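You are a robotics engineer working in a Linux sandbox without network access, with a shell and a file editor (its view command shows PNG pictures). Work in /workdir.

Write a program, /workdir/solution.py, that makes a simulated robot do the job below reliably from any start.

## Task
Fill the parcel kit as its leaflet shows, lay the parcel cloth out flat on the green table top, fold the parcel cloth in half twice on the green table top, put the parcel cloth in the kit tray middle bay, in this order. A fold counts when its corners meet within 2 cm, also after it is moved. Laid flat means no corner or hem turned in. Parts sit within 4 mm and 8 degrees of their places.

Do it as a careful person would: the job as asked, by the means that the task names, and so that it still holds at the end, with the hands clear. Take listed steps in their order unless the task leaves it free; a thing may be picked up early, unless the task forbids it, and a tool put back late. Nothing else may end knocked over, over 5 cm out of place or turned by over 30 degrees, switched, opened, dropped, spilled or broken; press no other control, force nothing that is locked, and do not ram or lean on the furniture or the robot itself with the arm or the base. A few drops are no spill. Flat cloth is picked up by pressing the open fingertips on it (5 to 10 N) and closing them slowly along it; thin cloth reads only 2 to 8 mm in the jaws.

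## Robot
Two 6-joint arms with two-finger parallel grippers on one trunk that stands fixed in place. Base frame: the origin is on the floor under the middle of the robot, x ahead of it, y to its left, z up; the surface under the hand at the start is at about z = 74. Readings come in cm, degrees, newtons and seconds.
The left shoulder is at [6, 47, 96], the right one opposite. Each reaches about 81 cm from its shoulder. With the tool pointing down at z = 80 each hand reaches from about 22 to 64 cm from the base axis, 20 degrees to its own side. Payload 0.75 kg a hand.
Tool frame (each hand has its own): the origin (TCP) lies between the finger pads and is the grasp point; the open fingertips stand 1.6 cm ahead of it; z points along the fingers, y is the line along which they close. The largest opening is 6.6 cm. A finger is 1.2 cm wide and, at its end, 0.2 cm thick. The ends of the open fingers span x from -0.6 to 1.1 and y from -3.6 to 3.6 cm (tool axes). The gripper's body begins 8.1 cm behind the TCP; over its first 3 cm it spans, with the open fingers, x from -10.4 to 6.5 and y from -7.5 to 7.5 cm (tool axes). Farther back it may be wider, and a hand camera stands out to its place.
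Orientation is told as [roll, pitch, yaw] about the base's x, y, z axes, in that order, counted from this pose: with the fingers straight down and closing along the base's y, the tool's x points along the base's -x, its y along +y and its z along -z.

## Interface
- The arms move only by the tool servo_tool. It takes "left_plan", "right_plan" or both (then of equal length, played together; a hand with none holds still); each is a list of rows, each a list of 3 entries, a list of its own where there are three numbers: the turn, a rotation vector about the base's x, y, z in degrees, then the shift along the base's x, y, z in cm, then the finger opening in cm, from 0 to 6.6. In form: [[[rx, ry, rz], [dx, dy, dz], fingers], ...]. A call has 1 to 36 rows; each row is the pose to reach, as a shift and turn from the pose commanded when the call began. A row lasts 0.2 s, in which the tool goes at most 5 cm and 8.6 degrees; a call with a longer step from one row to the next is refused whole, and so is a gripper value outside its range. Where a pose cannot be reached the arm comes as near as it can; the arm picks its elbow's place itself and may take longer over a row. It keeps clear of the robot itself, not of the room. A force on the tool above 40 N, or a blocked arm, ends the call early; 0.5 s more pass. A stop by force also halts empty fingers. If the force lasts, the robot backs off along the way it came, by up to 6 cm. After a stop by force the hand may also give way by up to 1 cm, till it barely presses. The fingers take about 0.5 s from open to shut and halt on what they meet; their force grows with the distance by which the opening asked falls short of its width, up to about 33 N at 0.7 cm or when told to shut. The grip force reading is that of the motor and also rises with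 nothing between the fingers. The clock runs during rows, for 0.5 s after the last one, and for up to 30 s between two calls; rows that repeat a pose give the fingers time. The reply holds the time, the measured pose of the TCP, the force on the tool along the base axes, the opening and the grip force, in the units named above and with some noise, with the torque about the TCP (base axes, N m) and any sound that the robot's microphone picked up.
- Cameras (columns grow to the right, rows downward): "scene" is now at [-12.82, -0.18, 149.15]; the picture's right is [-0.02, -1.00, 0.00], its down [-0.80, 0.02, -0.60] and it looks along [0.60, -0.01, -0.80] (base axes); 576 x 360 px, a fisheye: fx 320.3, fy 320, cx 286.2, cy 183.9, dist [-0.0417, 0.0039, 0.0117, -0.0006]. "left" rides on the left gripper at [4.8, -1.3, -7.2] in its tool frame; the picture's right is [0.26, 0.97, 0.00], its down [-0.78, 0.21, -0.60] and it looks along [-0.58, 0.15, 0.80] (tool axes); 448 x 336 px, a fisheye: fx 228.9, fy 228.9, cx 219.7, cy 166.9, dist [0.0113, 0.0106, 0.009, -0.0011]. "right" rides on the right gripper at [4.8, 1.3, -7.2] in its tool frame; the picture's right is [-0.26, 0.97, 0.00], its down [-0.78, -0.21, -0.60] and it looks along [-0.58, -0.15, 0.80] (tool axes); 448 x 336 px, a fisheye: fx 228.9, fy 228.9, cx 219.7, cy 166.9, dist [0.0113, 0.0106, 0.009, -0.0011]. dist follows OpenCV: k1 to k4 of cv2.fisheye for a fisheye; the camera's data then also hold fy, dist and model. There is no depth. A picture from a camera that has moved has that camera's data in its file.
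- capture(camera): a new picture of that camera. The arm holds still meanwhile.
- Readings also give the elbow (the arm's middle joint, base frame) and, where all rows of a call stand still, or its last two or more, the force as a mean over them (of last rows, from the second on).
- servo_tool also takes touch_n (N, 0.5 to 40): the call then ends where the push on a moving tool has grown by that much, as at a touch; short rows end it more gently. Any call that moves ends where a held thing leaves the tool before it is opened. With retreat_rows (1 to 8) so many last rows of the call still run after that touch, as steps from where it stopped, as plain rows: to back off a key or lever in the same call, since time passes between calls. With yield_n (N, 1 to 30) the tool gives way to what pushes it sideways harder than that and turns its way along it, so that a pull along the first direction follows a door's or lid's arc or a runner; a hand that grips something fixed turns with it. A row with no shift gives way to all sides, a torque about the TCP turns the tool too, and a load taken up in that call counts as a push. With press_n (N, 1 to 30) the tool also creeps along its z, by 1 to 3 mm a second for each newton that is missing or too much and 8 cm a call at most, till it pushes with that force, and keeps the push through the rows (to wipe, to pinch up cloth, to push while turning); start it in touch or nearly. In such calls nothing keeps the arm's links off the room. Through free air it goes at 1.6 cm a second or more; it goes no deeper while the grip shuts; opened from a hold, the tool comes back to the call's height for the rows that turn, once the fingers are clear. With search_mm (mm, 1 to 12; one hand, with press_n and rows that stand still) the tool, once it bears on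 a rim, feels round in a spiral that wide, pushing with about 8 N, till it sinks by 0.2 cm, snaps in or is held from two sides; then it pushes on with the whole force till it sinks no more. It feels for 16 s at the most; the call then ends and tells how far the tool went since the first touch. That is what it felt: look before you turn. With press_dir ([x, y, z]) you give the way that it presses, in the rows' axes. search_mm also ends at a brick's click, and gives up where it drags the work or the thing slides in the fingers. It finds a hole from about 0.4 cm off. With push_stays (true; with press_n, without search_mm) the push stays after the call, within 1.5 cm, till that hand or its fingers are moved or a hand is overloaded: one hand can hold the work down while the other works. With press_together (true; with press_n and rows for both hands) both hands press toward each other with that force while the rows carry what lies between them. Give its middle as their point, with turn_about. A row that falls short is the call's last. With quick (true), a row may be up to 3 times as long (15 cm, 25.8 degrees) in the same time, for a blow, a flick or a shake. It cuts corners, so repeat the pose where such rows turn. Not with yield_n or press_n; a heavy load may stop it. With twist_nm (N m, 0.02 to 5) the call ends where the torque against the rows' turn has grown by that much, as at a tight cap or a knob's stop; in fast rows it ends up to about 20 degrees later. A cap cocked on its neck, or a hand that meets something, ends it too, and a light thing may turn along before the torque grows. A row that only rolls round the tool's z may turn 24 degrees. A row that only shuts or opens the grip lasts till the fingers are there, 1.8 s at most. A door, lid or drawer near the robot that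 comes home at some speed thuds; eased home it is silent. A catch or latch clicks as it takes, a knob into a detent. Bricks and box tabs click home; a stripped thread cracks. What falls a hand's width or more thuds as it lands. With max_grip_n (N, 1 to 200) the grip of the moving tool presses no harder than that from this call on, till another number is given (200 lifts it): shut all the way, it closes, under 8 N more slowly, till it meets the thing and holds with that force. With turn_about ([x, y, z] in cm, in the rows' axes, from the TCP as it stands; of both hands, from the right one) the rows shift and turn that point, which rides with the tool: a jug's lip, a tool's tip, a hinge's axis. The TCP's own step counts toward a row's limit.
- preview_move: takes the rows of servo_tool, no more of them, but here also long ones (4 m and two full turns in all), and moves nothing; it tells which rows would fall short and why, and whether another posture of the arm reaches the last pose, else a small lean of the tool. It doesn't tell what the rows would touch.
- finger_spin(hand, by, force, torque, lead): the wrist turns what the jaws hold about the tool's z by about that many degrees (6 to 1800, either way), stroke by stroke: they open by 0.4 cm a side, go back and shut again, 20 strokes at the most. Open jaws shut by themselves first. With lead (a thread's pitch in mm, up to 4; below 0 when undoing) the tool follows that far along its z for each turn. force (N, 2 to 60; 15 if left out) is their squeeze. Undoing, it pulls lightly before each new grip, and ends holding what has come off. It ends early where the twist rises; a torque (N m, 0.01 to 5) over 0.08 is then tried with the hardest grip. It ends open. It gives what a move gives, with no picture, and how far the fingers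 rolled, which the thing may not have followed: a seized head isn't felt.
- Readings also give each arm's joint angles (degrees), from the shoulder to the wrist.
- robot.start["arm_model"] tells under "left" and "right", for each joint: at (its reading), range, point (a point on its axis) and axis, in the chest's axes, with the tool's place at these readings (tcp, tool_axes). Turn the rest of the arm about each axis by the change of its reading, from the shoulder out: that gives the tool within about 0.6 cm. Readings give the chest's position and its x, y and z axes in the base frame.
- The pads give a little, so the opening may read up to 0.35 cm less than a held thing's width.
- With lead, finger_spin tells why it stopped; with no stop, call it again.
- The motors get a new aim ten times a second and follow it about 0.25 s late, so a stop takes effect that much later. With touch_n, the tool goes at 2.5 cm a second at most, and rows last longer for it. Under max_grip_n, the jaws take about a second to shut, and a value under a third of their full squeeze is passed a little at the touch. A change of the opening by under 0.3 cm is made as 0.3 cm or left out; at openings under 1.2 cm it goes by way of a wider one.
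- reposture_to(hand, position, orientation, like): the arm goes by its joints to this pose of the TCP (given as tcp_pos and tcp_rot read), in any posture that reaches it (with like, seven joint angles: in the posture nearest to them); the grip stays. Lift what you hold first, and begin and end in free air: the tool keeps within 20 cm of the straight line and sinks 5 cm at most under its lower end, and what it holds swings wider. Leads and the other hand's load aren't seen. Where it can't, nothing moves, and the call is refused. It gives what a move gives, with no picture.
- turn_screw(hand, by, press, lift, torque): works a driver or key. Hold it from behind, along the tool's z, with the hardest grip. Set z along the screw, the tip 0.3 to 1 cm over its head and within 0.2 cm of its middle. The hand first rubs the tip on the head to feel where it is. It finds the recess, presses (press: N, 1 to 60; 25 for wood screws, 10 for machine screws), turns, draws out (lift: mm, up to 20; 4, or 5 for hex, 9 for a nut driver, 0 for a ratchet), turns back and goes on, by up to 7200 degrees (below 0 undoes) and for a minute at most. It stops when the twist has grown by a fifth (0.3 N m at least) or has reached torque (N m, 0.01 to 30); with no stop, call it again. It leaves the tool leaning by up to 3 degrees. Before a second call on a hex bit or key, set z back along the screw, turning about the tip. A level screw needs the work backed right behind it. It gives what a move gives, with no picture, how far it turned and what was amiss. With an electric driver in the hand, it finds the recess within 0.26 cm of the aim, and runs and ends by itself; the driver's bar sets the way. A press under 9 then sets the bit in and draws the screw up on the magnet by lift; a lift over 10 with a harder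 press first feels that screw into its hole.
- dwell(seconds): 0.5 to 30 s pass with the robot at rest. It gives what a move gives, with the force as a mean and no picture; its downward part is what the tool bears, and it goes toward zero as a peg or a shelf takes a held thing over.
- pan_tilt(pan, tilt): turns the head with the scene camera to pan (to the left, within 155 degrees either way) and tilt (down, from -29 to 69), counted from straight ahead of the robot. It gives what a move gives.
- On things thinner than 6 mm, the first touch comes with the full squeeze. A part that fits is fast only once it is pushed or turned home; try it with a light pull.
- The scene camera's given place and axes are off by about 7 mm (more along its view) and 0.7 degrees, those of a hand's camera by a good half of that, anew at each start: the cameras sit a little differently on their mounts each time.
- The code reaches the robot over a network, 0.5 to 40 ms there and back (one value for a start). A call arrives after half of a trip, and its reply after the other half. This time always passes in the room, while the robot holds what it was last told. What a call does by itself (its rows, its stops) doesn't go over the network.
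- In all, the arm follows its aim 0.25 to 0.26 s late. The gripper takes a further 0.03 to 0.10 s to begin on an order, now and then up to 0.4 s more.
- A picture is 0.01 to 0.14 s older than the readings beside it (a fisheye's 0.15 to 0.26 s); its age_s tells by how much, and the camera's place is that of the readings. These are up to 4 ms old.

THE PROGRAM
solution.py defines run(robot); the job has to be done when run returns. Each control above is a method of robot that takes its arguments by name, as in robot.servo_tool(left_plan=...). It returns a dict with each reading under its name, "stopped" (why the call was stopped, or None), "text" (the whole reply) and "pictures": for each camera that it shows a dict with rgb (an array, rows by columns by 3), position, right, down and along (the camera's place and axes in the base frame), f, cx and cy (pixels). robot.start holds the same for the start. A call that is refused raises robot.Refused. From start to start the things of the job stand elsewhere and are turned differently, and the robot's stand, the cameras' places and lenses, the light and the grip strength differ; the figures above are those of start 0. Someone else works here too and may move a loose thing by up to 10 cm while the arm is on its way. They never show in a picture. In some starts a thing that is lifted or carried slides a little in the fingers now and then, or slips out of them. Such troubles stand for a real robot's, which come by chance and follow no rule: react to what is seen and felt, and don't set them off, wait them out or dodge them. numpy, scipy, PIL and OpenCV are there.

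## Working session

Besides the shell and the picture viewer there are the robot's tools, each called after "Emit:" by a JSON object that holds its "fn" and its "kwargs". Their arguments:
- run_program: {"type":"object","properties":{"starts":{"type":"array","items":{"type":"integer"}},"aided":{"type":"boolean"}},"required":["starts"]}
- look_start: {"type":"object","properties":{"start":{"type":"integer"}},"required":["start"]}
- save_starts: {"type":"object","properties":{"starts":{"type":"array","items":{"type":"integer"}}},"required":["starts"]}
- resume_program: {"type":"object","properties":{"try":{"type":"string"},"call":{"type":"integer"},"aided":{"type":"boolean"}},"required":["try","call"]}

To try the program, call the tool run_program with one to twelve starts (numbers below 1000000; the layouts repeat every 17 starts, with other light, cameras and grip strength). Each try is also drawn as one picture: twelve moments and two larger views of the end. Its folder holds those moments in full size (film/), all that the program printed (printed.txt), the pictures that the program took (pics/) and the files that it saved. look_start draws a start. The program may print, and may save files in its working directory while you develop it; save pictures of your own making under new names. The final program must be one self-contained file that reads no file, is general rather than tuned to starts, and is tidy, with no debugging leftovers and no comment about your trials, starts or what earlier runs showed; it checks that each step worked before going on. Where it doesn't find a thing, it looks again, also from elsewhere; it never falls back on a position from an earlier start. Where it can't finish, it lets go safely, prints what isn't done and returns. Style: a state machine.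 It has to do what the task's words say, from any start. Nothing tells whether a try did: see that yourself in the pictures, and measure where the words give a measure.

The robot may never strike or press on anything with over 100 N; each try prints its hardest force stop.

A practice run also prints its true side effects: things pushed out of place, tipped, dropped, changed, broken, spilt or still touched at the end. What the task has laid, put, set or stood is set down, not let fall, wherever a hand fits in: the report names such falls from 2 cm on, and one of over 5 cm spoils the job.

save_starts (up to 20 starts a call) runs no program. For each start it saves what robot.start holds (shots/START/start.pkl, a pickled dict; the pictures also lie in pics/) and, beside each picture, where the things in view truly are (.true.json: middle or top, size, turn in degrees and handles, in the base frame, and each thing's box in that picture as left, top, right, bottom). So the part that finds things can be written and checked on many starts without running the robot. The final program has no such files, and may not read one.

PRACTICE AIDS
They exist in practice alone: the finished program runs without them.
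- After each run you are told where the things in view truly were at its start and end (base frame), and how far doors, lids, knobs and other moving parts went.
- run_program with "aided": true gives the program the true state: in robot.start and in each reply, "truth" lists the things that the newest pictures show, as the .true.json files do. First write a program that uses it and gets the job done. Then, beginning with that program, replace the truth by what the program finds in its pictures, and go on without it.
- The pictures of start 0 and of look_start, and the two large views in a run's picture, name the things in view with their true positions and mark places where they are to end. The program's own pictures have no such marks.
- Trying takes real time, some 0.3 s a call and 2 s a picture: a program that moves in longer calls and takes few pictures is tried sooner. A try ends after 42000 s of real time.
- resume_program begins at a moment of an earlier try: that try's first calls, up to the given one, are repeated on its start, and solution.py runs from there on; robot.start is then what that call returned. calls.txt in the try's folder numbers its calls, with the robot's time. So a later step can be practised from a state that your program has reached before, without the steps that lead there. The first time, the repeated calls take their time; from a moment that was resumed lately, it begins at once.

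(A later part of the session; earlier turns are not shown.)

```bash
cd /workdir; sed -n 1,330p src/h_cloth.py
```

```text
# ---------------------------------------------------------------- laying out, folding and stowing the cloth

class Cloth:
    """Spreads the cloth by its corners, folds it twice, and lays it in the tray.

    It is folded from far to near, then from right to left, so its four corners end at the near left.
    """

    SIZES = ((SHORT, LONG), (LONG, SHORT / 2), (LONG / 2, SHORT / 2))
    DUTIES = ("the cloth is not laid flat", "its first fold is not made", "its second fold is not made",
              "it is not in the middle bay")

    def __init__(self, rig, finder):
        self.rig, self.finder = rig, finder
        self.hands = Hands(rig, finder.cloth)
        self.outline = self.expected = self.tail = self.pinched = self.closed = None
        self.spans, self.remedies, self.areas = [], [], []
        self.rounds = self.diagonal = self.pats = self.folds = self.slides = self.stage = 0

    @property
    def board(self):
        """Where the leaflet begins, behind the place for the cloth."""
        return apply(self.finder.leaflet.T, [[0, -LEAFLET.WIDTH / 2, 0], [0, 8, 0]])[:, 0].min()

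    @property
    def wall(self):
        """Where the tray begins, to the right of the place for the cloth."""
        return apply(self.finder.tray.T, TRAY.pieces()[0])[:, 1].max()

    @property
    def place(self):
        """Where the middle of the flat cloth is to lie."""
        front = self.finder.front
        near = np.clip(front + 0.45 * (self.board - front - SHORT), front + 0.4, max(23, front + 3))
        return on_table((near + SHORT / 2, max(9.3, self.wall + 26)))

    # ------------------------------------------------------------ looking

    def picture(self, arm=None):
        view = self.rig.picture(arm)
        for thing in (self.finder.leaflet, self.finder.tray):
            for piece in thing.shape.pieces():
                view.hide(apply(thing.T, piece), 2)
        dbg.view(self, view)  # DBG
        return view

    def seen(self, *views):
        return Outline(views, self.finder.front, right=min(-48, self.finder.tray.T[1, 3] - 14))

    def expect(self, middle, one, other):
        """Notes a rectangle as the place where the cloth should now be."""
        shares = mesh(*[np.linspace(-0.54, 0.54, 7)] * 2)
        points = (middle + shares[np.abs(shares).max(1) > 0.5] @ (one, other))[:, :2]
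        self.expected = np.maximum(points, (self.finder.front + 0.8, -np.inf))

    def look(self):
        """Looks at the cloth from both sides, and again wherever its border was hidden."""
        rig, finder = self.rig, self.finder
        points, self.expected = self.expected, None
        for arm in rig.arms:
            arm.grip = OPEN
        if points is None:
            rig.park(*rig.arms)
            finder.overview()
            points = self.seen(self.picture()).rim[::10]
        middle, views = points.mean(0), []
        wanted = {arm: points[np.sign(arm.shoulder[1]) * (points - middle)[:, 1] > -3] for arm in rig.arms}
        for distance in (36, 30, 38):
            goals = {arm: rig.viewpoint(arm, on_table((own.min(0) + own.max(0)) / 2), distance,
                                        pitches=(-15, -30, -45, 0), points=on_table(own)) for arm, own in wanted.items()}
            goals = {arm: T for arm, T in goals.items() if T is not None}
            crowded = len(goals) == 2 and apart(*(arm.balls(T, OPEN) for arm, T in goals.items())) < 4
            for group in [{arm: T} for arm, T in goals.items()] if crowded else [goals]:
                rig.go_all(({rig.other(arm): rig.other(arm).park for arm in group} if crowded else {}) | group)
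                views += [self.picture(arm) for arm in group]
            scene = self.picture()
            self.outline = self.seen(scene, *views)
            hidden = self.outline.rim[~self.outline.sure]
            if len(hidden) < 12:
                break
            hidden = hidden[norm(hidden - hidden[len(hidden) // 2]) < 15]
            wanted = {min(rig.arms, key=lambda arm: norm(arm.shoulder[:2] - hidden.mean(0))): hidden}
        finder.cloth.shape, finder.cloth.T = Heap(self.outline.chart, self.outline.mask), np.eye(4)
        dbg.outline(self, [scene] + views)  # DBG

    def approach(self, grabs, poses):
        """Brings the hands over their pinches, makes sure that the cloth still lies as it did, and gives their views."""
        self.hands.hover({arm: shifted(T, -grabs[arm].draw) for arm, T in poses.items()},
                         {arm: grab.opening for arm, grab in grabs.items()})
        views = {arm: self.picture(arm) for arm in grabs}
        inner = on_table(self.outline.chart.xy[cv2.erode(np.uint8(self.outline.mask), np.ones((7, 7))) > 0], 0.15)
        gone = Outline.STEP ** 2 * max((view.sees(inner) & (sample(view.covered(), view.pixel(inner)) < 0.2)).sum()
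                                       for view in views.values())
        log('gone', gone)  # DBG
        if gone > 15:
            raise Retry("the cloth has been moved")
        return views

    def locate(self, ear, reach, views):
        """Moves an ear's tip to where the first view that shows them has its outermost edges meet, if that is within reach."""
        for view in views:
            try:
                now = Outline([view], self.finder.front, ear.tip)
            except Retry:
                continue
            rim = (on_table(now.rim) - ear.tip) @ ear.axes.T
            near = rim[now.sure & (norm(rim - rim[rim.sum(1).argmin()]) < 4.5)]
            if len(near) > 20 and np.ptp(near, axis=0).min() > 1.5:
                tip = np.percentile(near, 10, axis=0)
                log('locate', view.arm and view.arm.name, ear.tip[:2], tip, len(near), norm(near - tip).min(), (ear.tip + tip @ ear.axes)[:2])  # DBG
                if norm(tip) < reach and norm(near - tip).min() < 1.8:
                    ear.tip = ear.tip + tip @ ear.axes
                    return tip @ ear.axes
        log('locate: not found', ear.tip[:2])  # DBG
        return np.zeros(3)

    def inspect(self):
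        """Tells the step that the cloth is ready for."""
        self.look()
        leeway = np.clip((len(self.remedies) - 4) / 8, 0, 1)
        margins = ((1.3, 1.3 + 0.7 * leeway, 1.2 + 0.4 * leeway, 0.9 + leeway), (2.4, 3.5, 2.5), (2.8, 3.5, 2.5))
        if not (self.folds or self.pats > 1 or self.outline.fault(self.SIZES[0], *margins[0][:3], 2.4)) and self.curls():
            dbg.verdict(self, 'PAT')  # DBG
            return "pat"
        fault = self.outline.fault(self.SIZES[self.folds], *margins[self.folds])
        fault = dbg.verdict(self, fault)  # DBG
        if not fault:
            self.stage = self.folds + 1
            return ("fold", "fold over", "stow")[self.folds]
        print(f"the cloth is not {'folded well' if self.folds else 'flat'} yet: {fault}")
        self.pats = self.folds = self.slides = self.stage = 0
        self.remedies.append(self.remedy())
        return self.remedies[-1]

    def remedy(self):
        """The next step towards a flat cloth: its diagonals are pulled for as long as that gains something."""
        self.areas.append(self.outline.area / LONG / SHORT)
        if not self.remedies:
            return "draw out"
        pulls = len(list(itertools.takewhile(lambda step: step == "pull", self.remedies[::-1])))
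        gaining = pulls < 4 or pulls < 7 and self.areas[-1] > max(self.areas[-4:-2], default=0) + 0.02
        log('frame', self.outline.frame(), self.areas[-1])  # DBG
        return "pull" if gaining and self.areas[-1] > 0.45 and self.outline.frame()[0] < 10 else "spread"

    # ------------------------------------------------------------ spreading

    def draw_out(self):
        """Drags the heap's near lobes apart and towards the robot, which bares the corners that lie in them."""
        hands, points = self.hands, self.outline.chart.xy[self.outline.mask]
        for kind, near, aside in itertools.product((Grab, Touch), (max(29, self.finder.front + 9), 34), (0, -4)):
            ends = on_table((near, max(5 + aside, self.wall + 24))) + np.outer((1, -1), 17 * Y)
            grabs = {}
            for arm, outward, end in zip(self.rig.arms, (150, -127), ends):
                reach = points @ turn(2, outward)[:2, 0]
                start = on_table(points[reach > reach.max() - 3].mean(0))
                way = start + np.array([(0, 0, 0), (0.15, 0.35, 0), (0.35, 0.7, 0), (0.65, 0.92, 0), (1, 1, 0)]) * (end - start)
                grabs[arm] = kind.skid(way, heading(way - arm.shoulder) + 90, 1.8, 30)
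            cost, plan = hands.plan(grabs)
            log('draw way', [g.point[:2] for g in grabs.values()], ends[:, :2].tolist(), cost)  # DBG
            if plan:
                self.approach(grabs, plan[0])
                hands.drag(plan, 7)
                self.expect(ends.mean(0) + 11 * X, 28 * X, 38 * Y)
                return "inspect"
        return "spread"

    def taut(self, indices, scores, middle, axes, inset):
        """The ways of two fingertips that stand so far inside opposite corners, and draw them to their places."""
        outline, starts, ends = self.outline, [], []
        for k in (self.diagonal, self.diagonal + 2):
            back = inset + 1.2 * (scores[k] < 0.2)
            starts.append(outline.foothold(indices[k] + (-1) ** k * int(back / outline.STEP), inset))
            back = np.sqrt(max(norm(starts[-1][:2] - outline.rim[indices[k]]) ** 2 - inset ** 2, inset ** 2))
            ends.append(middle + (((-1, -1), (1, -1), (1, 1), (-1, 1))[k]
                                  * (np.array((LONG, SHORT)) * 0.518 - (back, inset))) @ axes)
        shares, (first, last) = np.linspace(0, 1, 4), ((a - b) / 2 for a, b in (starts, ends))
        halves = (turn(2, shares * wrap(heading(last) - heading(first))) @ unit(first)
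                  * np.linspace(norm(first), norm(last), 4)[:, None])
        middles = np.linspace(np.mean(starts, 0), np.mean(ends, 0), 4)
        return sorted((middles + halves, middles - halves), key=lambda way: -way[:, 1].sum())

    def pull(self):
        """Presses the fingertips on two opposite corners, and draws the diagonal between them taut."""
        hands, (_, indices, scores) = self.hands, self.outline.frame()
        tips = on_table(self.outline.rim[indices])
        yaw = heading((-1, 1, 1, -1) @ tips)
        axes = turn(2, yaw + np.clip(wrap(90 - yaw, 180), -40, 40)).T[:2]
        self.diagonal = {"draw out": 0, "pull": 1 - self.diagonal}.get(self.remedies[-2], norm(tips[:2] - tips[2:]).argmin())
        for inset, aside in itertools.product((1.6, 2.6, 3.6), (0, -2.5, 2.5)):
            ways = self.taut(indices, scores, self.place + aside * Y, axes, inset)
            grabs = {arm: Touch.skid(way, np.full(4, heading(way.mean(0) - arm.shoulder) + 90), 0, 15)
                     for arm, way in zip(self.rig.arms, ways)}
            cost, plan = hands.plan(grabs)
            log('pull way', self.diagonal, inset, aside, [way[[0, -1], :2].tolist() for way in ways], cost, plan and [list(plan[k].values()) for k in (0, -1)])  # DBG
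            if plan:
                self.approach(grabs, plan[0])
                hands.drag(plan, 6)
                dbg.status('pulled')  # DBG
                self.tail = None
                self.expect(self.place + aside * Y, LONG * axes[0], SHORT * axes[1])
                return "inspect"
        self.remedies.append("spread")
        return "spread"

    def curls(self):
        """The blunt corners of the nearly flat cloth: where each ends, and the direction that leads inward from it."""
        quad = self.outline.quad()
        return [(corner + chamfer * inward, inward) for corner, chamfer, inward
                in zip(quad, self.outline.chamfers(quad), bisectors(quad)) if chamfer > 0.6 + 0.2 * self.pats]

    def pat(self):
        """Pats each blunt corner down from the inside outward, which uncurls its tip."""
        hands, quad = self.hands, self.outline.quad()
        for end, inward in self.curls():
            for kind, arm in itertools.product((Grab, Touch), sorted(self.rig.arms, key=lambda arm: norm(arm.shoulder - end))):
                grab = kind.skid(end + np.outer((3.2, -0.3), inward), np.full(2, heading(inward)), 0, 30)
                cost, plan = hands.plan({arm: grab})
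                log('pat way', arm.name, kind.__name__, end[:2], cost, plan and [p[arm] for p in plan])  # DBG
                if plan:
                    self.approach({arm: grab}, plan[0])
                    dbg.status('before pat')  # DBG
                    hands.pat(arm, plan[0][arm], shifted(plan[0][arm], -3.5 * inward), 5)
                    dbg.status('patted')  # DBG
                    break
        self.pats += 1
        self.expect(quad.mean(0), quad[1] - quad[0], quad[3] - quad[0])
        return "inspect"

    def pairs(self):
        """Pairs of corners, the most promising first: those that look most like the ends of a long hem."""
        found, last = [], np.array(self.spans[-2:])
        short = 0.25 if self.spans and last[-1] < 32.5 else 1.0 if len(last) == 2 and (abs(last - 36) < 4).all() else 0.6
        for a, b in itertools.combinations(self.outline.corners()[:7], 2):
            share, angle = self.outline.between(a.point, b.point), abs(wrap(a.inward - b.inward))
            adjacent, long = expit(28 * (0.39 - share)), expit(60 * share - 0.06 * angle - 10)
            value = 0.1 + adjacent * (long + short * (1 - long))
            for corner in (a, b):
                value *= np.interp(corner.score, (0, 0.1, 0.2, 0.4, 0.55), (0.3, 0.45, 0.7, 1.1, 1.25))
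                if self.tail is not None and (corner.point - self.outline.middle) @ self.tail > 4:
                    value *= 1.25
            if self.tail is not None and last[-1] >= 40:
                value *= 1 if sum(norm(self.pinched - corner.point).min() < 8 for corner in (a, b)) == 1 else 0.1
            if 17 < norm(b.point - a.point) < LONG + 2.5:
                found.append((value, a, b))
        return sorted(found, key=lambda entry: -entry[0])

    @staticmethod
    def corner_grab(corner):
        return Grab(corner.point + 2.3 * turn(2, corner.inward)[:, 0], corner.inward + 90, 4.4,
                    slack=30 if corner.score > 0.2 else 45)

    def lift_plan(self, corners):
        """The grabs that bring two corners up side by side, and to which side the cloth will trail from them."""
        left, right = self.rig.arms
        grabs = {arm: self.corner_grab(corner) for arm, corner in corners.items()}
        line, middle = grabs[left].point - grabs[right].point, (grabs[left].point + grabs[right].point) / 2
        body = sum(c.score * turn(2, c.inward)[:, 0] for c in corners.values()) + 0.02 * (self.outline.middle - middle)
        sense, swivel = np.sign(np.cross(body, line)[2]), wrap(90 - heading(line))
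        shares = np.array([0, 0.33, 0.66, 1])
        centres = middle + shares[:, None] * (on_table((36, 6)) - middle) + (7 + 25 * shares[:, None]) * Z
        for arm, side in ((left, 1), (right, -1)):
            spin = np.clip(wrap(90 - 90 * sense - 45 * side * sense - corners[arm].inward - swivel), -50, 50)
            grabs[arm].stops = [*(centres + side * 0.46 * turn(2, shares * swivel) @ line),
                                on_table((35 - 12 * sense, 9 + 18 * side), 1)]
            grabs[arm].spins = np.r_[shares, 1] * (swivel + spin)
        return grabs, sense

    def choose(self):
        """The best pair of corners that the hands can take: grabs, plan and side; None if there is none."""
        left, right = self.rig.arms
        pairs, ease, options = self.pairs(), {}, []
        least = 0.18 if norm(self.outline.middle - on_table((36, 5))) > 13 else 0
        for value, a, b in pairs:
            for corners in ({left: a, right: b}, {left: b, right: a}):
                for key in corners.items():
                    if key not in ease:
                        ease[key] = self.hands.ease(key[0], self.corner_grab(key[1]))
                if unit(corners[left].point - corners[right].point)[1] > -0.45 and value > least * pairs[0][0]:
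                    options.append((sum(ease[key] for key in corners.items()) / 6 - np.log(value), corners))
        for cost, corners in sorted(options, key=lambda entry: entry[0])[:6]:
            if np.isfinite(cost):
                grabs, sense = self.lift_plan(corners)
                effort, plan = self.hands.plan(grabs)
                log('pair', cost, effort, sense, [(a.name, c.point[:2], c.inward, c.score) for a, c in corners.items()])  # DBG
                if plan:
                    return grabs, plan, sense
        return None

    def hang(self, tips):
        """How far the cloth hangs down between the hands."""
        view, drops = self.picture(), np.arange(45, 15, -0.5)
        points = np.linspace(*tips, 15)[:, None] - drops[:, None] * Z
        covered = (sample(view.covered(), view.pixel(points)) * view.sees(points)).mean(0) > 0.25
        log('hang', drops[covered.argmax()], covered.any())  # DBG
        return np.clip(drops[covered.argmax()] - 1 if covered.any() else SHORT - 3, 24, LONG - 3)

    def spread(self):
        """Lifts two corners, stretches the cloth between them and lays it down trailing."""
        hands = self.hands
        self.rounds += 1
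        choice = self.choose()
        if not choice or self.rounds % 8 == 0:
            return "fetch"
        grabs, plan, sense = choice
        self.approach(grabs, plan[0])
        hands.take(grabs, plan[0])
        self.finder.cloth.T = None
        hands.carry(plan[1:-1], 2.5)
        self.lay_out(hands.stretch(plan[-2]), sense)
        return "inspect"

    def lay_out(self, span, sense):
        """Lays down the cloth that hangs between the hands, trailing from them along x with this sense."""
        rig, hands, front = self.rig, self.hands, self.finder.front
        sides = dict(zip(rig.arms, (Y, -Y)))
        length = SHORT - 3 if span < 40 else 23.0
        if span <= 32.5:
            hands.carry(hands.onward({arm: [on_table((35, 4), 44) + span / 2 * side] for arm, side in sides.items()}), 2.5)
            length = self.hang([apply(arm.tcp, PAD) for arm in rig.arms])
        depth = min(length + 3, SHORT)
        least = front + (1.3 if front < 20 else 2.5)
        near = np.clip(self.board - SHORT - 4.4, least, max(23, least)) + (SHORT - depth) / 2
        drag = np.clip(self.board - 0.5 - near - depth if sense > 0 else near - 17.8, 2.0, 5)
        for smoothing, back, aside in itertools.product((True, False), (0, 1.5, 3.5), (0, -2.5, 3)):
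            middle = on_table((near + depth / 2, max(9.3 if span > 32.5 else 6, self.wall + 8 + span / 2) + aside))
            end = middle - sense * (depth / 2 - 3 - back) * X
            way = trailing(end, sense * X, length, drag, length + 3 - depth)
            way = way if smoothing else np.vstack([way, end + 0.8 * Z])
            landings = {arm: Grab(end + span / 2 * side, upright_yaw(arm.tcp) + 90, 4.6, slack=30)
                        for arm, side in sides.items() if smoothing}
```

```bash
cd /workdir; sed -n 330,630p src/h_cloth.py
```

```text
                        for arm, side in sides.items() if smoothing}
            plan = hands.onward({arm: [*(way + span / 2 * side), *([landings[arm]] if smoothing else [])]
                                 for arm, side in sides.items()})
            if plan:
                break
        log('lay', span, sense, near, length, smoothing, back, aside, plan and list(plan[-1].values()))  # DBG
        if landings:
            hands.lay(landings, plan)
        else:
            hands.carry(plan)
            hands.release(rig.arms)
        self.tail, self.pinched = sense * X, end + np.outer((0.5, -0.5), span * Y)
        self.spans.append(span)
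        self.expect(middle, X * depth, Y * max(span + 6, 34))

    def fetch(self):
        """Brings the cloth within reach of both hands, or shakes it up, by taking it with one."""
        hands, options = self.hands, []
        middle, shake = self.outline.middle, self.rounds % 8 == 0
        for corner, arm in itertools.product(self.outline.corners()[:7], self.rig.arms):
            grab = self.corner_grab(corner)
            lead = unit(on_table((36, 3)) - middle)
            end = on_table((36, 3), 1) + 9 * lead
            grab.stops = [grab.point + 6 * Z, *([on_table((33, 3 - 8 * arm.sign), 44)] * shake), end + 6 * Z, end]
            grab.spins = np.zeros(len(grab.stops))
            options.append((hands.ease(arm, grab) / 3 - 3 * unit(corner.point - middle) @ lead - corner.score, arm, grab))
        for _, arm, grab in sorted(options, key=lambda entry: entry[0])[:6]:
            plan = hands.plan({arm: grab})[1]
            if plan:
                log('fetch', arm.name, grab.point, grab.stops[-1])  # DBG
                self.approach({arm: grab}, plan[0])
                hands.take({arm: grab}, plan[0])
                self.finder.cloth.T = self.tail = None
                hands.carry(plan[1:], 2.5)
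                hands.release([arm])
                return "inspect"
        raise Retry("no hand reaches the cloth")

    def put_down(self):
        """After a mishap: lowers what the hands still hold onto the middle of the table, and frees them."""
        rig, hands = self.rig, self.hands
        arms, self.expected = hands.holding, None
        for arm in rig.arms:
            if arm not in arms:
                rig.fingers({arm: max(arm.width, 3.0)})
                rig.rise(arm)
        if len(arms) == 1:
            rig.park(rig.other(arms[0]))
        tips = np.array([apply(arm.tcp, PAD) for arm in arms])
        if arms and (tips[:, 2].max() > TABLE + 4 or tips[:, 1].max() < self.wall):
            middle, height = tips.mean(0), tips[:, 2].max() - TABLE
            offsets = (tips - middle) * (1, 1, 0)
            offsets *= 15 / max(15, norm(offsets[0]))
            lifts = [on_table(middle, 36), on_table((38, 2), 36)] * int(middle[1] < self.wall + 5)
            for x, y in ((29, 6), (33, 9), (27, 0), (36, 3)):
                way = np.array((lifts or [on_table((42, y), min(height, 36))])
                               + [on_table((x + 7, y), min(height, 36) / 2 + 1), on_table((x, y), 1)])
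                plan = hands.onward({arm: way + offset for arm, offset in zip(arms, offsets)})
                if plan:
                    hands.carry(plan)
                    break
            self.tail = None
        if arms:
            hands.release(arms)

    # ------------------------------------------------------------ folding

    def crease_grabs(self, ends, way, lift):
        """The grabs that lift the cloth by the crease between its ends, and take the crease's middle along a way."""
        ends = ends + np.outer((0.3, -0.35), np.cross(unit(ends[0] - ends[1]), Z))
        across, grabs = unit(ends[0] - ends[1]), {}
        swivel, half = wrap(90 - heading(across)), norm(ends[0] - ends[1]) / 2 - 2.6
        for arm, sense in zip(self.rig.arms, (1, -1)):
            grab = grabs[arm] = Grab(ends.mean(0) + sense * half * across, heading(across) + 90, 4.5)
            middle = ends.mean(0) + lift * Z
            grab.stops = np.vstack([middle + sense * half * across, (middle + way[0]) / 2 + sense * half * turn(2, swivel / 2) @ across,
                                    way + sense * half * Y])
            grab.spins, grab.force = swivel * np.r_[0, 0.5, np.ones(len(way))], 6.5
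        return grabs

    def fold(self):
        """Pinches the cloth at both ends of the crease, lifts it so that it hangs double, and lays it down trailing."""
        hands, quad, hang = self.hands, self.outline.quad(), SHORT / 2 - 2.2
        middles = (quad + np.roll(quad, -1, 0)) / 2
        ends = max((middles[::2], middles[1::2]), key=lambda ends: norm(ends[0] - ends[1]))
        for x, y in itertools.product((0, 1.5, -1.5), (13.5, 11.5)):
            tips = on_table((max(29.5, self.finder.front + 6.5) + x, y))
            grabs = self.crease_grabs(ends[np.argsort(-ends[:, 1])], grazing(tips, hang, tips[0] - 20.5), hang + 5.5)
            cost, plan = hands.plan(grabs)
            log('fold way', ends[:, :2].round(1).tolist(), tips[:2], cost)  # DBG
            if plan:
                break
        else:
            print("the hands do not reach the crease")
            self.remedies.append("pull" if self.remedies[-2:] != ["pull"] * 2 else "spread")
            return self.remedies[-1]
        self.approach(grabs, plan[0])
        dbg.status('before fold')  # DBG
        hands.take(grabs, plan[0])
        dbg.quick(self, 'f-taken')  # DBG
        self.finder.cloth.T = self.tail = None
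        hands.carry(plan[1:4], 2.0)
        self.rig.call("dwell", seconds=0.5)
        dbg.quick(self, 'f-hanging')  # DBG
        hands.carry(plan[4:6], 1.5)
        dbg.quick(self, 'f-grazed')  # DBG
        hands.carry(plan[6:], 1.5)
        dbg.quick(self, 'f-landed')  # DBG
        hands.loosen(grabs, 3.0, 0.1 * Z, 2.5 * (X + Z))
        dbg.quick(self, 'f-released')  # DBG
        self.expect(tips + SHORT / 4 * X, SHORT / 2 * X, LONG * Y)
        self.folds = 1
        return "inspect"

    def fold_over(self):
        """Lifts the strip's right end with both hands, draws its left end near, and turns the one over onto the other."""
        rig, hands, quad = self.rig, self.hands, self.outline.quad()
        start, end = (row[np.argsort(row[:, 0])] for row in np.split(quad[np.argsort(quad[:, 1])], 2))
        along = unit(end[1] - start[1])
        across = np.cross(along, Z)
        ears = {rig.left: Ear(start[0], along, across), rig.right: Ear(start[1], along, -across)}
        grabs = {rig.left: Shove(ears[rig.left], (-0.6, 2.2), 4.4, 2 * PLY, (0.29, OPEN)),
                 rig.right: Shove(ears[rig.right], (-0.6, 1.4), 4.4, 2 * PLY)}
        arc = np.array([(-22.5, 22), (-18.5, 19), (-9, 13), (-3, 5.5), (0, 1.5)]) @ (along, Z)
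        for y in max(5, self.wall + 24.5) + np.array([0, 1.5, -1.5]):
            move = (y - start[0, 1] - 3.8) * along
            way = np.vstack([3 * along + 6 * Z, move + arc])
            for grab in grabs.values():
                grab.stops, grab.spins = grab.point + grab.draw + way, np.zeros(len(way))
            cost, plan = hands.plan(grabs)
            log('fold over way', start[:, :2].round(1).tolist(), y, cost, plan and list(plan[0].values()))  # DBG
            if plan:
                break
        else:
            print("the hands do not reach the end of the folded cloth")
            self.folds = 0
            return "spread"
        views = self.approach(grabs, plan[0])
        poses = {arm: shifted(T, self.locate(ears[arm], 2.5, [views[arm]])) for arm, T in plan[0].items()}
        dbg.quick(self, 'before')  # DBG
        hands.take(grabs, poses)
        dbg.quick(self, 'taken', rig.left)  # DBG
        self.finder.cloth.T = None
        pads = {arm: on_table(apply(arm.tcp, PAD)) for arm in grabs}
        tail = Ear(start[0] + move + 6 * along, -along, across)
        length = (pads[rig.left] - ears[rig.left].tip) @ along

        def onto_tail(stops):
            shift = tail.tip - ears[rig.left].tip + 0.15 * across - 2 * length * along
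            return hands.onward({arm: pad + shift + stops for arm, pad in pads.items()})

        hands.carry(hands.onward({arm: pad + way[:2] for arm, pad in pads.items()}) or plan[1:3], 2.2)
        self.locate(tail, 7, (self.picture(arm) for arm in (None, rig.left)))
        dbg.quick(self, 'drawn', None, tail.tip); log('ear', length, pads[rig.left] - ears[rig.left].tip)  # DBG
        hands.carry(onto_tail(arc[1:-1] + 0.5 * along) or plan[3:-1], 2.2)
        self.locate(tail, 4, [self.picture(rig.left)])
        dbg.quick(self, 'aim', None, tail.tip)  # DBG
        hands.carry(onto_tail(np.outer((3, 1.5), Z)) or plan[-1:], 1.0)
        self.expect(tail.tip - LONG / 4 * along + SHORT / 4 * across, LONG / 2 * along, SHORT / 2 * across)
        self.folds, self.closed = 2, -along
        hands.loosen(grabs, 2.4, 1.2 * along, along + 3 * Z)
        dbg.quick(self, 'folded', rig.left)  # DBG
        rig.slide(rig.right, shifted(rig.right.tcp, 4 * Z - 14 * Y))
        for margin in (norm(start[1] - start[0]) - 1.9, 1.9):
            shove = Shove(Ear(tail.tip + 4 * PLY * Z, -along, across), (-0.35, margin), OPEN, -0.23)
            plan = hands.onward({rig.left: [shove]})
            log('wipe', margin, plan and list(plan[0].values()))  # DBG
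            if plan:
                hands.wipe(rig.left, shove, plan[0][rig.left])
                dbg.quick(self, 'wiped')  # DBG
        return "inspect"

    # ------------------------------------------------------------ stowing

    def packet(self):
        """The packet's corners, the middle of its closed edge, and the direction in which that edge faces."""
        quad = self.outline.quad()
        middles = (quad + np.roll(quad, -1, 0)) / 2
        k = (unit(middles - quad.mean(0)) @ self.closed).argmax()
        self.closed = unit(middles[k] - middles[k - 2])
        return quad, middles[k], self.closed

    def bay(self):
        """The middle of the tray on the table, and the direction along its bays towards the robot."""
        T = self.finder.tray.T
        return on_table(pos(T)), -np.sign(T[0, 0]) * T[:3, 0]

    def lane(self, quad, goal, swivel):
        """The places of the packet's middle, and its turns, on a smooth way to the goal between tray and leaflet."""
        tray, leaflet, middle = self.finder.tray, self.finder.leaflet, quad.mean(0)
        rim = np.vstack(np.linspace(quad, np.roll(quad, 1, 0), 9)) - middle
        gate = (apply(tray.T, TRAY.half) + apply(leaflet.T, -LEAFLET.WIDTH / 2 * Y)) / 2
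        marks = np.array([middle, *[gate, on_table((goal[0], self.wall))] * int(middle[1] > self.wall), goal])
        arcs = np.r_[0, np.cumsum(norm(np.diff(marks[:, :2], axis=0)))]
        shares = np.linspace(0, 1, 3 + 2 * int(arcs[-1] / 8))
        way = np.array([*(np.interp(shares * arcs[-1], arcs, marks[:, k]) for k in (0, 1)), swivel * shares]).T

        def misfit(inner):
            way[1:-1] = inner.reshape(-1, 3)
            swept, steps = apply(pose(on_table(way, 1), turn(2, way[:, 2])), rim), np.diff(way, axis=0) * (1, 1, 0.2)
            gaps = np.minimum(box_distance(apply(inv(tray.T), swept)[..., :2], TRAY.half[:2]), leaflet.distance(swept))
            return np.r_[0.4 * steps.ravel(), np.diff(steps, axis=0).ravel(), np.maximum(3.5 - gaps, 0).ravel()]

        misfit(least_squares(misfit, way[1:-1].flatten(), max_nfev=30).x)
        gap = 3.5 - misfit(way[1:-1].copy())[6 * len(way) - 9:].max()  # DBG
        dbg.V['gap'] = gap  # DBG
        return on_table(way[::2]), way[::2, 2]

    def slide(self):
        """Slides the packet round the tray to behind its far wall, turning its closed edge towards the middle bay."""
        hands, arm = self.hands, self.rig.right
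        (quad, edge, closed), (centre, inward) = self.packet(), self.bay()
        middle, swivel = quad.mean(0), wrap(heading(inward) - heading(closed))
        goal = centre - (16.4 + norm(edge - middle)) * inward
        way, spins = self.lane(quad, goal, swivel)
        grab = Grab.skid(way + turn(2, spins) @ (2.2 * np.cross(Z, closed)), heading(closed) + 90 + spins, 6.0)
        cost, plan = hands.plan({arm: grab})
        log('slide way', middle[:2], swivel, 'gap', dbg.V['gap'], np.c_[way[:, :2], spins].round(0).tolist(), cost)  # DBG
        if not plan:
            raise Retry("the right hand cannot slide the packet")
        self.approach({arm: grab}, plan[0])
        dbg.quick(self, 'before slide')  # DBG
        hands.drag(plan, 7)
        dbg.quick(self, 'slid')  # DBG
        self.closed, self.slides = inward, self.slides + 1
        self.expect(goal, LONG / 2 * inward, SHORT / 2 * np.cross(Z, inward))
        return "inspect"

    def stow(self):
        """Pinches the packet's closed edge, and tows it over the far wall into the middle bay."""
        rig, hands, finder, arm = self.rig, self.hands, self.finder, self.rig.right
        finder.follow(finder.tray, rig.picture())
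        (quad, edge, closed), (centre, inward) = self.packet(), self.bay()
        side, swivel = np.cross(Z, inward), wrap(heading(inward) - heading(closed))
        beyond, aside = (centre - edge) @ inward, (quad.mean(0) - centre) @ side
        log('packet', beyond, aside, swivel)  # DBG
        if abs(beyond - 17.4) > 2.2 + self.slides / 4 or max(abs(aside), abs(swivel) / 7) > 1 + self.slides / 2:
            return "slide"
        depth = 4.1
        grab = Shove(Ear(edge, -closed, np.cross(Z, closed)), (-0.9, 0), depth + 0.9, 4 * PLY)
        way = np.array([(-13, 9), (-7, 10.5), (-1, 9.5), (4, 5), (11.15 - depth, 1.8)]) @ (inward, Z)
        grab.stops = np.vstack([grab.point + grab.draw + 1.5 * inward + 6 * Z, centre + way])
        grab.spins = swivel * np.r_[0, np.ones(len(way))]
        cost, plan = hands.plan({arm: grab})
        log('stow way', edge[:2], cost, plan and [plan[0][arm], plan[-1][arm]])  # DBG
        if not plan:
            raise Retry("the right hand cannot tow the packet into the tray")
        self.approach({arm: grab}, plan[0])
        dbg.quick(self, 's-before')  # DBG
        hands.take({arm: grab}, plan[0])
        dbg.quick(self, 's-taken', arm)  # DBG
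        finder.cloth.T = None
        hands.carry(plan[1:3], 1.5)
        dbg.scene(self, 's-raised')  # DBG
        hands.carry(plan[3:5], 1.5)
        dbg.scene(self, 's-half')  # DBG
        hands.carry(plan[5:], 1.5)
        dbg.quick(self, 's-landed', arm)  # DBG
        hands.loosen([arm], 3.0, 1.2 * inward + 0.3 * Z, 3.5 * Z)
        dbg.quick(self, 's-opened')  # DBG
        return "square"

    def square(self):
        """Smooths the packet towards its hems, and nudges them against the bay's far wall."""
        hands, arm, (centre, inward) = self.hands, self.rig.right, self.bay()
        top, side = centre + (3 + TRAY.FLOOR + 4 * PLY) * Z, np.cross(inward, Z)
        for place in np.array([(1.8, 1.5), (-2.6, 3.5), (-7, 5.2)]) @ (inward, side):
            if not dbg.V.get('wipes'): break  # DBG
            shove = Shove(Ear(top + place, inward, side), (0, 0), OPEN, -0.23)
            plan = hands.onward({arm: [shove]})
            log('bay wipe', plan and list(plan[0].values()))  # DBG
            if plan:
                hands.wipe(arm, shove, plan[0][arm])
                dbg.quick(self, 'b-wiped')  # DBG
        for way in ([(-4.6, 3), (-8.2, 3)], [(-8.2, 2.5), (-8.2, 5.1)]):
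            grab = Grab.skid(top + np.array(way) @ (inward, side), np.full(2, heading(inward)), 1.5, 15)
            plan = hands.onward({arm: [grab, *grab.stops]})
            log('jog', plan and [p[arm] for p in plan])  # DBG
            if plan:
                self.rig.glide({arm: [shifted(plan[0][arm], 3.5 * Z)]}, 1.5, openings={arm: grab.opening})
                hands.drag(plan, 6)
                dbg.quick(self, 'b-jogged', arm)  # DBG
        return "check"

    def check(self):
        """Looks whether the packet lies in the middle bay, inside its walls."""
        rig, tray = self.rig, self.finder.tray
        floor = apply(tray.T, mesh(np.linspace(-7, 7, 15), np.linspace(-5, 5, 11), [TRAY.FLOOR + 1]))
        walls = apply(tray.T, TRAY.lines[np.abs(TRAY.lines[:, 1]) < 10, :3])
        rig.right.grip = OPEN
        goal = rig.viewpoint(rig.right, pos(tray.T), 28, pitches=(-30, -15, -45, 0), points=walls)
        if goal is not None:
            rig.go(rig.right, goal)
        view = rig.picture(rig.right)
        filled, covered = ((sample(view.share("cloth", "white", "tinted"), view.pixel(points)) > 0.5)[view.sees(points)]
                           for points in (floor, walls))
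        log('check', filled.sum(), len(filled), covered.sum(), len(covered)); dbg.view(self, view, 'check'); dbg.quick(self, 'stowed')  # DBG
        if filled.sum() < 0.4 * len(filled) + 1:
            raise Retry("the packet is not in the middle bay")
        self.stage = len(self.DUTIES)
        return "finish"
```

```bash
cd /workdir; cat src/e_outline.py src/z_job.py dev/e14.py
```

```text
# ---------------------------------------------------------------- seeing the cloth

LONG, SHORT = 41.5, 29.1


class Corner:
    """A tip of the cloth's outline, the heading into the cloth there, and how like a free corner it is."""

    def __init__(self, point, inward, score, index):
        self.point, self.inward, self.score, self.index = on_table(point), inward, score, index


class Outline:
    """What some views show of the cloth on the table, or of its part about a spot."""

    STEP = 0.2

    def __init__(self, views, front, spot=None, right=-48):
        low, high = ((0, right), (front + 60, 40)) if spot is None else (spot[:2] - 10, spot[:2] + 10)
        chart = self.chart = Chart((max(low[0], front + 0.3), low[1]), high, self.STEP)
        total, weights = 0, 1e-6
        for view in views:
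            values, seen = chart.draw(view, view.covered(), TABLE + 0.15)
            weight = seen * (view.lens[0] / norm(on_table(chart.xy) - view.eye)) ** 2 * (4 - 3 * values)
            total, weights = total + weight * values, weights + weight
        self.values, self.seen = np.float32(total / weights), np.uint8(weights > 1e-3)
        if low[0] < front + 0.3 and len(self.values) > 8:
            self.values[:7] = np.minimum(self.values[:7], cv2.dilate(self.values[7:8], np.ones((1, 9))))
        self.mask = largest(cv2.morphologyEx(np.uint8(self.values > 0.5), cv2.MORPH_OPEN, np.ones((3, 3))), 3)
        self.area = self.mask.sum() * self.STEP ** 2
        if self.area < (25 if spot is None else 5):
            raise Retry("the cloth is not in view")
        cells = cv2.findContours(np.uint8(self.mask), cv2.RETR_EXTERNAL, cv2.CHAIN_APPROX_NONE)[0][0][:, 0, ::-1]
        rim = chart.place(np.vstack([cells, cells[:1]]))
        arcs = np.r_[0, np.cumsum(norm(np.diff(rim, axis=0)))]
        rim = np.stack([np.interp(np.arange(0, arcs[-1], self.STEP), arcs, column) for column in rim.T], -1)
        self.rim = sum(np.roll(rim, k, 0) for k in (-1, 0, 1)) / 3
        self.sure = self.at(cv2.erode(self.seen, np.ones((5, 5)), borderValue=0), self.rim) > 0
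        self.middle = on_table(chart.xy[self.mask].mean(0))

    def at(self, image, points):
        return sample(image, self.chart.cell(points)[..., ::-1])

    def corners(self):
        """The tips of the outline, the likeliest corners first."""
        rim, count = self.rim, len(self.rim)
        sides, bows, straights, gaps = [], [], [], []
        for sense in (1, -1):
            arcs = rim[(np.arange(count)[:, None] + sense * np.arange(4, 50)) % count]
            side = unit(arcs[:, 12:17].mean(1) - arcs[:, :3].mean(1))
            across = side[:, ::-1] * (1, -1)
            offsets = np.abs(((arcs - arcs[:, :3].mean(1)[:, None]) * across[:, None]).sum(-1))
            sides.append(side)
            bows.append(offsets[:, :18].max(1))
            straights.append(np.cumprod(offsets < 0.3 + 0.015 * np.arange(46), 1).mean(1))
            gaps.append(((rim - arcs[:, :3].mean(1)) * across).sum(-1))
        angles = np.degrees(np.arccos(np.clip((sides[0] * sides[1]).sum(-1), -1, 1)))
        inward = unit(sides[0] + sides[1])
        scores = (np.exp(-0.5 * ((angles - 88) / 16) ** 2) / (1 + (np.hypot(*bows) / 0.45) ** 2)
                  / (1 + (np.hypot(*gaps) / 0.35) ** 2) * (0.3 + 0.7 * np.sqrt(straights[0] * straights[1])))
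        scores = np.maximum(scores * (0.12 + 0.88 * self.sure), 0.04 * (1 - angles / 160))
        scores *= self.at(np.uint8(self.mask), rim + 1.5 * inward) > 0
        corners = []
        while scores.max() > 0.005:
            k = scores.argmax()
            corners.append(Corner(rim[k] - 0.15 * inward[k], heading(inward[k]), scores[k], k))
            scores[norm(rim - rim[k]) < 3] = 0
        return corners

    def frame(self):
        """The four places along the rim, anticlockwise from the start of a long hem, that best suit the cloth's corners.

        Gives what speaks against them, their indices and their scores as corners.
        """
        scores = np.zeros(len(self.rim))
        for corner in self.corners():
            scores[corner.index] = corner.score
        indices = np.flatnonzero((scores > 0) | (np.arange(len(scores)) % 15 == 0))
        arcs = (indices - indices[:, None]) % len(self.rim) * self.STEP
        chords = norm(self.rim[indices] - self.rim[indices, None])
        long, short = (np.maximum(arcs - hem - over, 0) / 1.5 + np.maximum(hem - 2.5 - arcs, 0) / pleats
                       + 2 * np.maximum(chords - hem - 1.5, 0) - 0.8 * np.log(scores[indices] + 0.03)
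                       for hem, over, pleats in ((LONG, 2, 4), (SHORT, 0.5, 12)))
        halves = np.where((0 < arcs[..., None]) & (arcs[..., None] < arcs[:, None]), long[..., None] + short, np.inf)
        costs = halves.min(1) + halves.min(1).T
        a, c = np.unravel_index(costs.argmin(), costs.shape)
        four = indices[[a, halves[a, :, c].argmin(), c, halves[c, :, a].argmin()]]
        return costs.min(), four, scores[four]

    def foothold(self, index, inset):
        """The point nearest to a place on the rim that lies so far inside the outline."""
        depths = cv2.distanceTransform(np.pad(np.uint8(self.mask), 1), cv2.DIST_L2, 5)[1:-1, 1:-1] * self.STEP
        points = self.chart.xy[depths >= min(inset + self.STEP / 2, depths.max())]
        return on_table(points[norm(points - self.rim[index % len(self.rim)]).argmin()])

    def border(self, a, b, shares, reach):
        """How far the border lies to the right of the line from a to b, at these shares of it; nan where unseen."""
        steps = np.linspace(-reach, reach, 81)
        points = (a + shares[:, None] * (b - a))[:, None] + steps[:, None] * np.cross(unit(b - a), Z)
        values = self.at(self.values, points)
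        inside = np.minimum.accumulate(np.maximum.accumulate(values[:, ::-1], 1)[:, ::-1], 1)
        known = (self.at(self.seen, points) > 0).all(1) & (inside[:, 0] > 0.9) & (inside[:, -1] < 0.1)
        return np.where(known, reach * (2 * inside.mean(1) - 1), np.nan)

    def between(self, a, b):
        """The share of the rim that lies between two points on it, the shorter way round."""
        share = abs(norm(self.rim - a[:2]).argmin() - norm(self.rim - b[:2]).argmin()) / len(self.rim)
        return min(share, 1 - share)

    def quad(self):
        """The corners, anticlockwise, at which the outline's four straight sides meet."""
        corners = on_table(cv2.boxPoints(cv2.minAreaRect(np.float32(self.rim))))
        corners = corners[np.argsort(heading(corners - corners.mean(0)))]
        shares = np.linspace(0.12, 0.88, 30)
        for reach in (2.0, 0.8):
            lines = []
            for a, b in zip(corners, np.roll(corners, -1, 0)):
                ends = straight(shares, self.border(a, b, shares, reach))
                a, b = np.array([a, b]) + np.nan_to_num(ends)[:, None] * np.cross(unit(b - a), Z)
                lines.append(np.cross([*a[:2], 1], [*b[:2], 1]))
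            meets = np.cross(np.roll(lines, 1, 0), lines)
            corners = on_table(meets[:, :2] / meets[:, 2:])
        return corners

    def chamfers(self, quad):
        """How much is missing of each of these corners, along its diagonal."""
        return ((on_table(self.rim)[:, None] - quad) * bisectors(quad)).sum(-1).min(0)

    def fault(self, size, over, under, bow, chamfer=np.inf):
        """What keeps the outline from being a rectangle of this size, within these margins; None if nothing."""
        quad, rim = self.quad(), self.rim[self.sure]
        sides, chamfers = norm(np.roll(quad, -1, 0) - quad), self.chamfers(quad)
        misses = sides - np.tile(sorted(size, reverse=bool(sides[0] > sides[1])), 2)
        depths = np.array([cv2.pointPolygonTest(np.float32(quad[:, :2]), point, True) for point in rim.tolist()])
        clear = (norm(rim[:, None] - quad[:, :2]) > np.clip(2 * chamfers, 4, 12)).all(1)
        log('shape', sides, 'area', self.area / np.prod(size), 'depths', depths.min(initial=0), depths[clear].max(initial=0), 'chamfers', chamfers, 'sure', self.sure.mean())  # DBG
        if not -under <= misses.min() <= misses.max() <= over:
            return f"it measures {sides[::2].mean():.1f} by {sides[1::2].mean():.1f} cm"
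        if max(-depths.min(initial=0), depths[clear].max(initial=0)) > bow:
            return "a side is not straight"
        return "a corner is turned in" if chamfers.max() > chamfer else None


def bisectors(quad):
    """The directions that lead inward from its corners."""
    return unit(unit(np.roll(quad, 1, 0) - quad) + unit(np.roll(quad, -1, 0) - quad))


def straight(shares, values):
    """The values at shares 0 and 1 of a straight line through the known values, outliers left aside."""
    known = np.isfinite(values)
    if known.sum() < 4:
        return np.full(2, np.nan)
    factors, values = np.stack([1 - shares, shares], -1)[known], values[known]
    ends = np.full(2, np.median(values))
    for scale in (0.6, 0.3, 0.2, 0.2):
        weights = 1 / (1 + ((values - factors @ ends) / scale) ** 2)
        ends = np.linalg.solve(factors.T * weights @ factors + 0.02 * np.array([[1, -1], [-1, 1]]), factors.T @ (weights * values))
    return ends

# ---------------------------------------------------------------- the job

class Job:
    """The state machine. Each state gives the name of the next one."""

    PATIENCE = {"kit": 20, "cloth": 46}

    def __init__(self, robot):
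        self.rig = Rig(robot)
        self.finder = Finder(self.rig)
        self.kit = Kit(self.rig, self.finder)
        self.cloth = Cloth(self.rig, self.finder)
        self.calibrated = False
        self.views = []

    @property
    def carrier(self):
        return next((arm for arm in self.rig.arms[::-1] if arm.load), None)

    @property
    def progress(self):
        return sum(slot.thing is not None for slot in self.kit.slots) + self.cloth.stage

    def wake(self):
        rig = self.rig
        rig.call("pan_tilt", pan=-3, tilt=52)
        rig.must({arm: arm.line(arm.tcp, pose(pos(arm.tcp) * (0, 1, 0) + (28, 0, 106), DOWN)) for arm in rig.arms})
        rig.park(*rig.arms)
        return "calibrate"

    def calibrate(self):
        self.finder.overview()
        snap('scene', self.finder.scene)  # DBG
        self.views = self.finder.calibrate()
        self.calibrated = True
        return "survey"

    def survey(self):
        self.finder.look_around(self.views)
        for t in self.finder.parts: log(t.shape.name, t.T, dbg.truth(t) if t.T is not None else '')  # DBG
        self.views = []
        return "take"

    def take(self):
        return self.kit.take() if self.kit.slot else "inspect"

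    def pass_on(self):
        self.kit.pass_block()
        return "seat"

    def set_down(self):
        self.kit.set_down(self.carrier)
        return "take"

    def seat(self):
        self.kit.seat()
        return "take"

    def inspect(self):
        return self.cloth.inspect()

    def draw_out(self):
        return self.cloth.draw_out()

    def spread(self):
        return self.cloth.spread()

    def pull(self):
        return self.cloth.pull()

    def pat(self):
        return self.cloth.pat()

    def fetch(self):
        return self.cloth.fetch()

    def fold(self):
        return self.cloth.fold()

    def fold_over(self):
        return self.cloth.fold_over()

    def slide(self):
        return self.cloth.slide()

    def stow(self):
        return self.cloth.stow()

    def square(self):
        return self.cloth.square()

    def check(self):
        return self.cloth.check()

    def regain(self):
        """Lays down whatever of the cloth the hands still hold."""
        self.cloth.put_down()
        return "inspect"

    def recover(self):
        """Frees the hands, looks at everything anew, and goes back to the step that is due."""
        rig, finder, kit = self.rig, self.finder, self.kit
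        for arm in rig.arms[::-1]:
            if arm.load and not holds(arm, arm.load.shape):
                if rig.other(arm).load is None:
                    arm.load.T = arm.tcp @ arm.held
                    finder.lose(arm.load)
                arm.load = None
        if rig.left.load and rig.right.load:
            kit.let_go(rig.left, OPEN, 8)
        for arm in rig.arms:
            if not arm.load and arm.grip < 1:
                rig.fingers({arm: OPEN})
            rig.rise(arm)
        if not self.calibrated:
            rig.park(*rig.arms)
            return "calibrate"
        if not self.carrier:
            kit.check_slot()
        rig.park(*rig.arms)
        tray = finder.tray.T
        finder.refresh(finder.overview())
        snap('recover', finder.scene)  # DBG
        if not self.carrier:
            finder.look_around([finder.scene], (False, True), finder.trace)
            return "take"
        arm, thing = self.carrier, self.carrier.load
        moved = norm(pos(finder.tray.T) - pos(tray)) > 1
        crowded = kit.staging(arm, thing, arm.held, kit.free_spots(thing))[1] is None
        if thing.standing and thing.shape is kit.slot.shape and (moved or crowded):
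            return "seat" if arm is rig.right else "pass on" if isinstance(thing.shape, Block) else "set down"
        return "set down"

    def give_up(self):
        """Puts down what the hands hold, and tells what is left to do."""
        left = [f"the {slot.shape.name} is not in its place" for slot in self.kit.slots if not slot.thing]
        print("Not done:", "; ".join(left + list(Cloth.DUTIES[self.cloth.stage:])))
        for arm in self.rig.arms[::-1]:
            if arm.load:
                self.kit.abandon(arm)
        if not self.kit.slot:
            self.cloth.put_down()
        return "finish"

    def finish(self):
        for arm in self.rig.arms:
            self.rig.rise(arm)
        self.rig.park(*self.rig.arms)
        return "done"

    STATES = {"wake": wake, "calibrate": calibrate, "survey": survey, "take": take, "pass on": pass_on,
              "set down": set_down, "seat": seat, "recover": recover, "inspect": inspect, "draw out": draw_out,
              "pull": pull, "pat": pat, "spread": spread, "fetch": fetch, "fold": fold, "fold over": fold_over,
              "slide": slide, "stow": stow, "square": square, "check": check, "regain": regain, "give up": give_up, "finish": finish}

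    def run(self, state="wake"):
        best, idle = self.progress, 0
        while state != "done":
            dbg.mark(self, state, globals())  # DBG
            try:
                state = self.STATES[state](self)
            except Retry as problem:
                print(f"{state}: {problem}")
                log('RETRY', problem)  # DBG
                state = {"give up": "finish", "finish": "done"}.get(state, "recover" if self.kit.slot else "regain")
            best, idle = max(best, self.progress), 0 if self.progress > best else idle + 1
            if idle >= self.PATIENCE["kit" if self.kit.slot else "cloth"] and state not in ("give up", "finish", "done"):
                state = "give up"


def run(robot):
    if (again := dbg.resumed(robot, globals())): return again[0].run(again[1])  # DBG
    Job(robot).run()
# ---- dev: full aided run with variants
import os, time, traceback, json
def bias(job):
    A, B = [], []
    for t in job.finder.parts:
        c = [np.array(u['centre']) for u in dbg.STATE.get('truth') or [] if u['name'] == t.shape.name]
        if t.T is not None and c:
            c = min(c, key=lambda p: norm(p - t.middle))
            if norm(c - t.middle) < 2.5: A.append(c[:2]); B.append(t.middle[:2])
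    if len(A) > 3:
        A, B = np.array(A), np.array(B); a, b = A - A.mean(0), B - B.mean(0)
        ang = np.degrees(np.arctan2((a[:, 0] * b[:, 1] - a[:, 1] * b[:, 0]).sum(), (a * b).sum()))
        R = turn(2, ang); dbg.BIAS[0] = pose(np.r_[B.mean(0), 0] - R @ np.r_[A.mean(0), 0], R); log('BIAS', len(A), ang, B.mean(0) - A.mean(0))
def ticket():
    "a number that no other start of this run has drawn"
    d = '/workdir/dev/tickets/' + os.path.basename(os.getcwd())[:3]; os.makedirs(d, exist_ok=True)
    for k in range(99):
        try: os.close(os.open(f'{d}/{k}', os.O_CREAT | os.O_EXCL)); return k
        except FileExistsError: pass

def variant(k):
    return {'wipes': k % 2}
def survey(job):
    n = job.survey(); bias(job); return n
CAP = 90
def run(robot):
    job, T0 = Job(robot), time.time()
    V = variant(ticket()); dbg.V.update({'quick': 1, 'keep': 1, 'go on': 1, 'trace': 1, 'veto': 0} | V); log('XP VARIANT', V)
    def wrap_state(name, f):
        def g(job):
            late = (time.time() - T0) / 60 - CAP
            if late > 0 and name not in ('finish', 'check', 'stow', 'square') or name == 'spread' and late > -22 or name in ('pull', 'untuck') and late > -12:
                log('TIME UP'); dbg.status('end'); return 'done'
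            try:
                n = f(job); log('did', name, 'min', (time.time() - T0) / 60)
                return n
            except Retry:
                if name == 'check': log('XP failed', traceback.format_exc()[-200:]); return 'finish'
                raise
            except Exception as e:
                log('EXCEPTION', traceback.format_exc()); raise Retry('EXCEPTION ' + repr(e)[:80])
        return g
    Job.STATES = {k: wrap_state(k, f) for k, f in (Job.STATES | {'survey': survey}).items()}
    Job.PATIENCE = {'kit': 14, 'cloth': 46}; job.run(); log('REAL MIN', (time.time() - T0) / 60, 'cpu', time.process_time())
```

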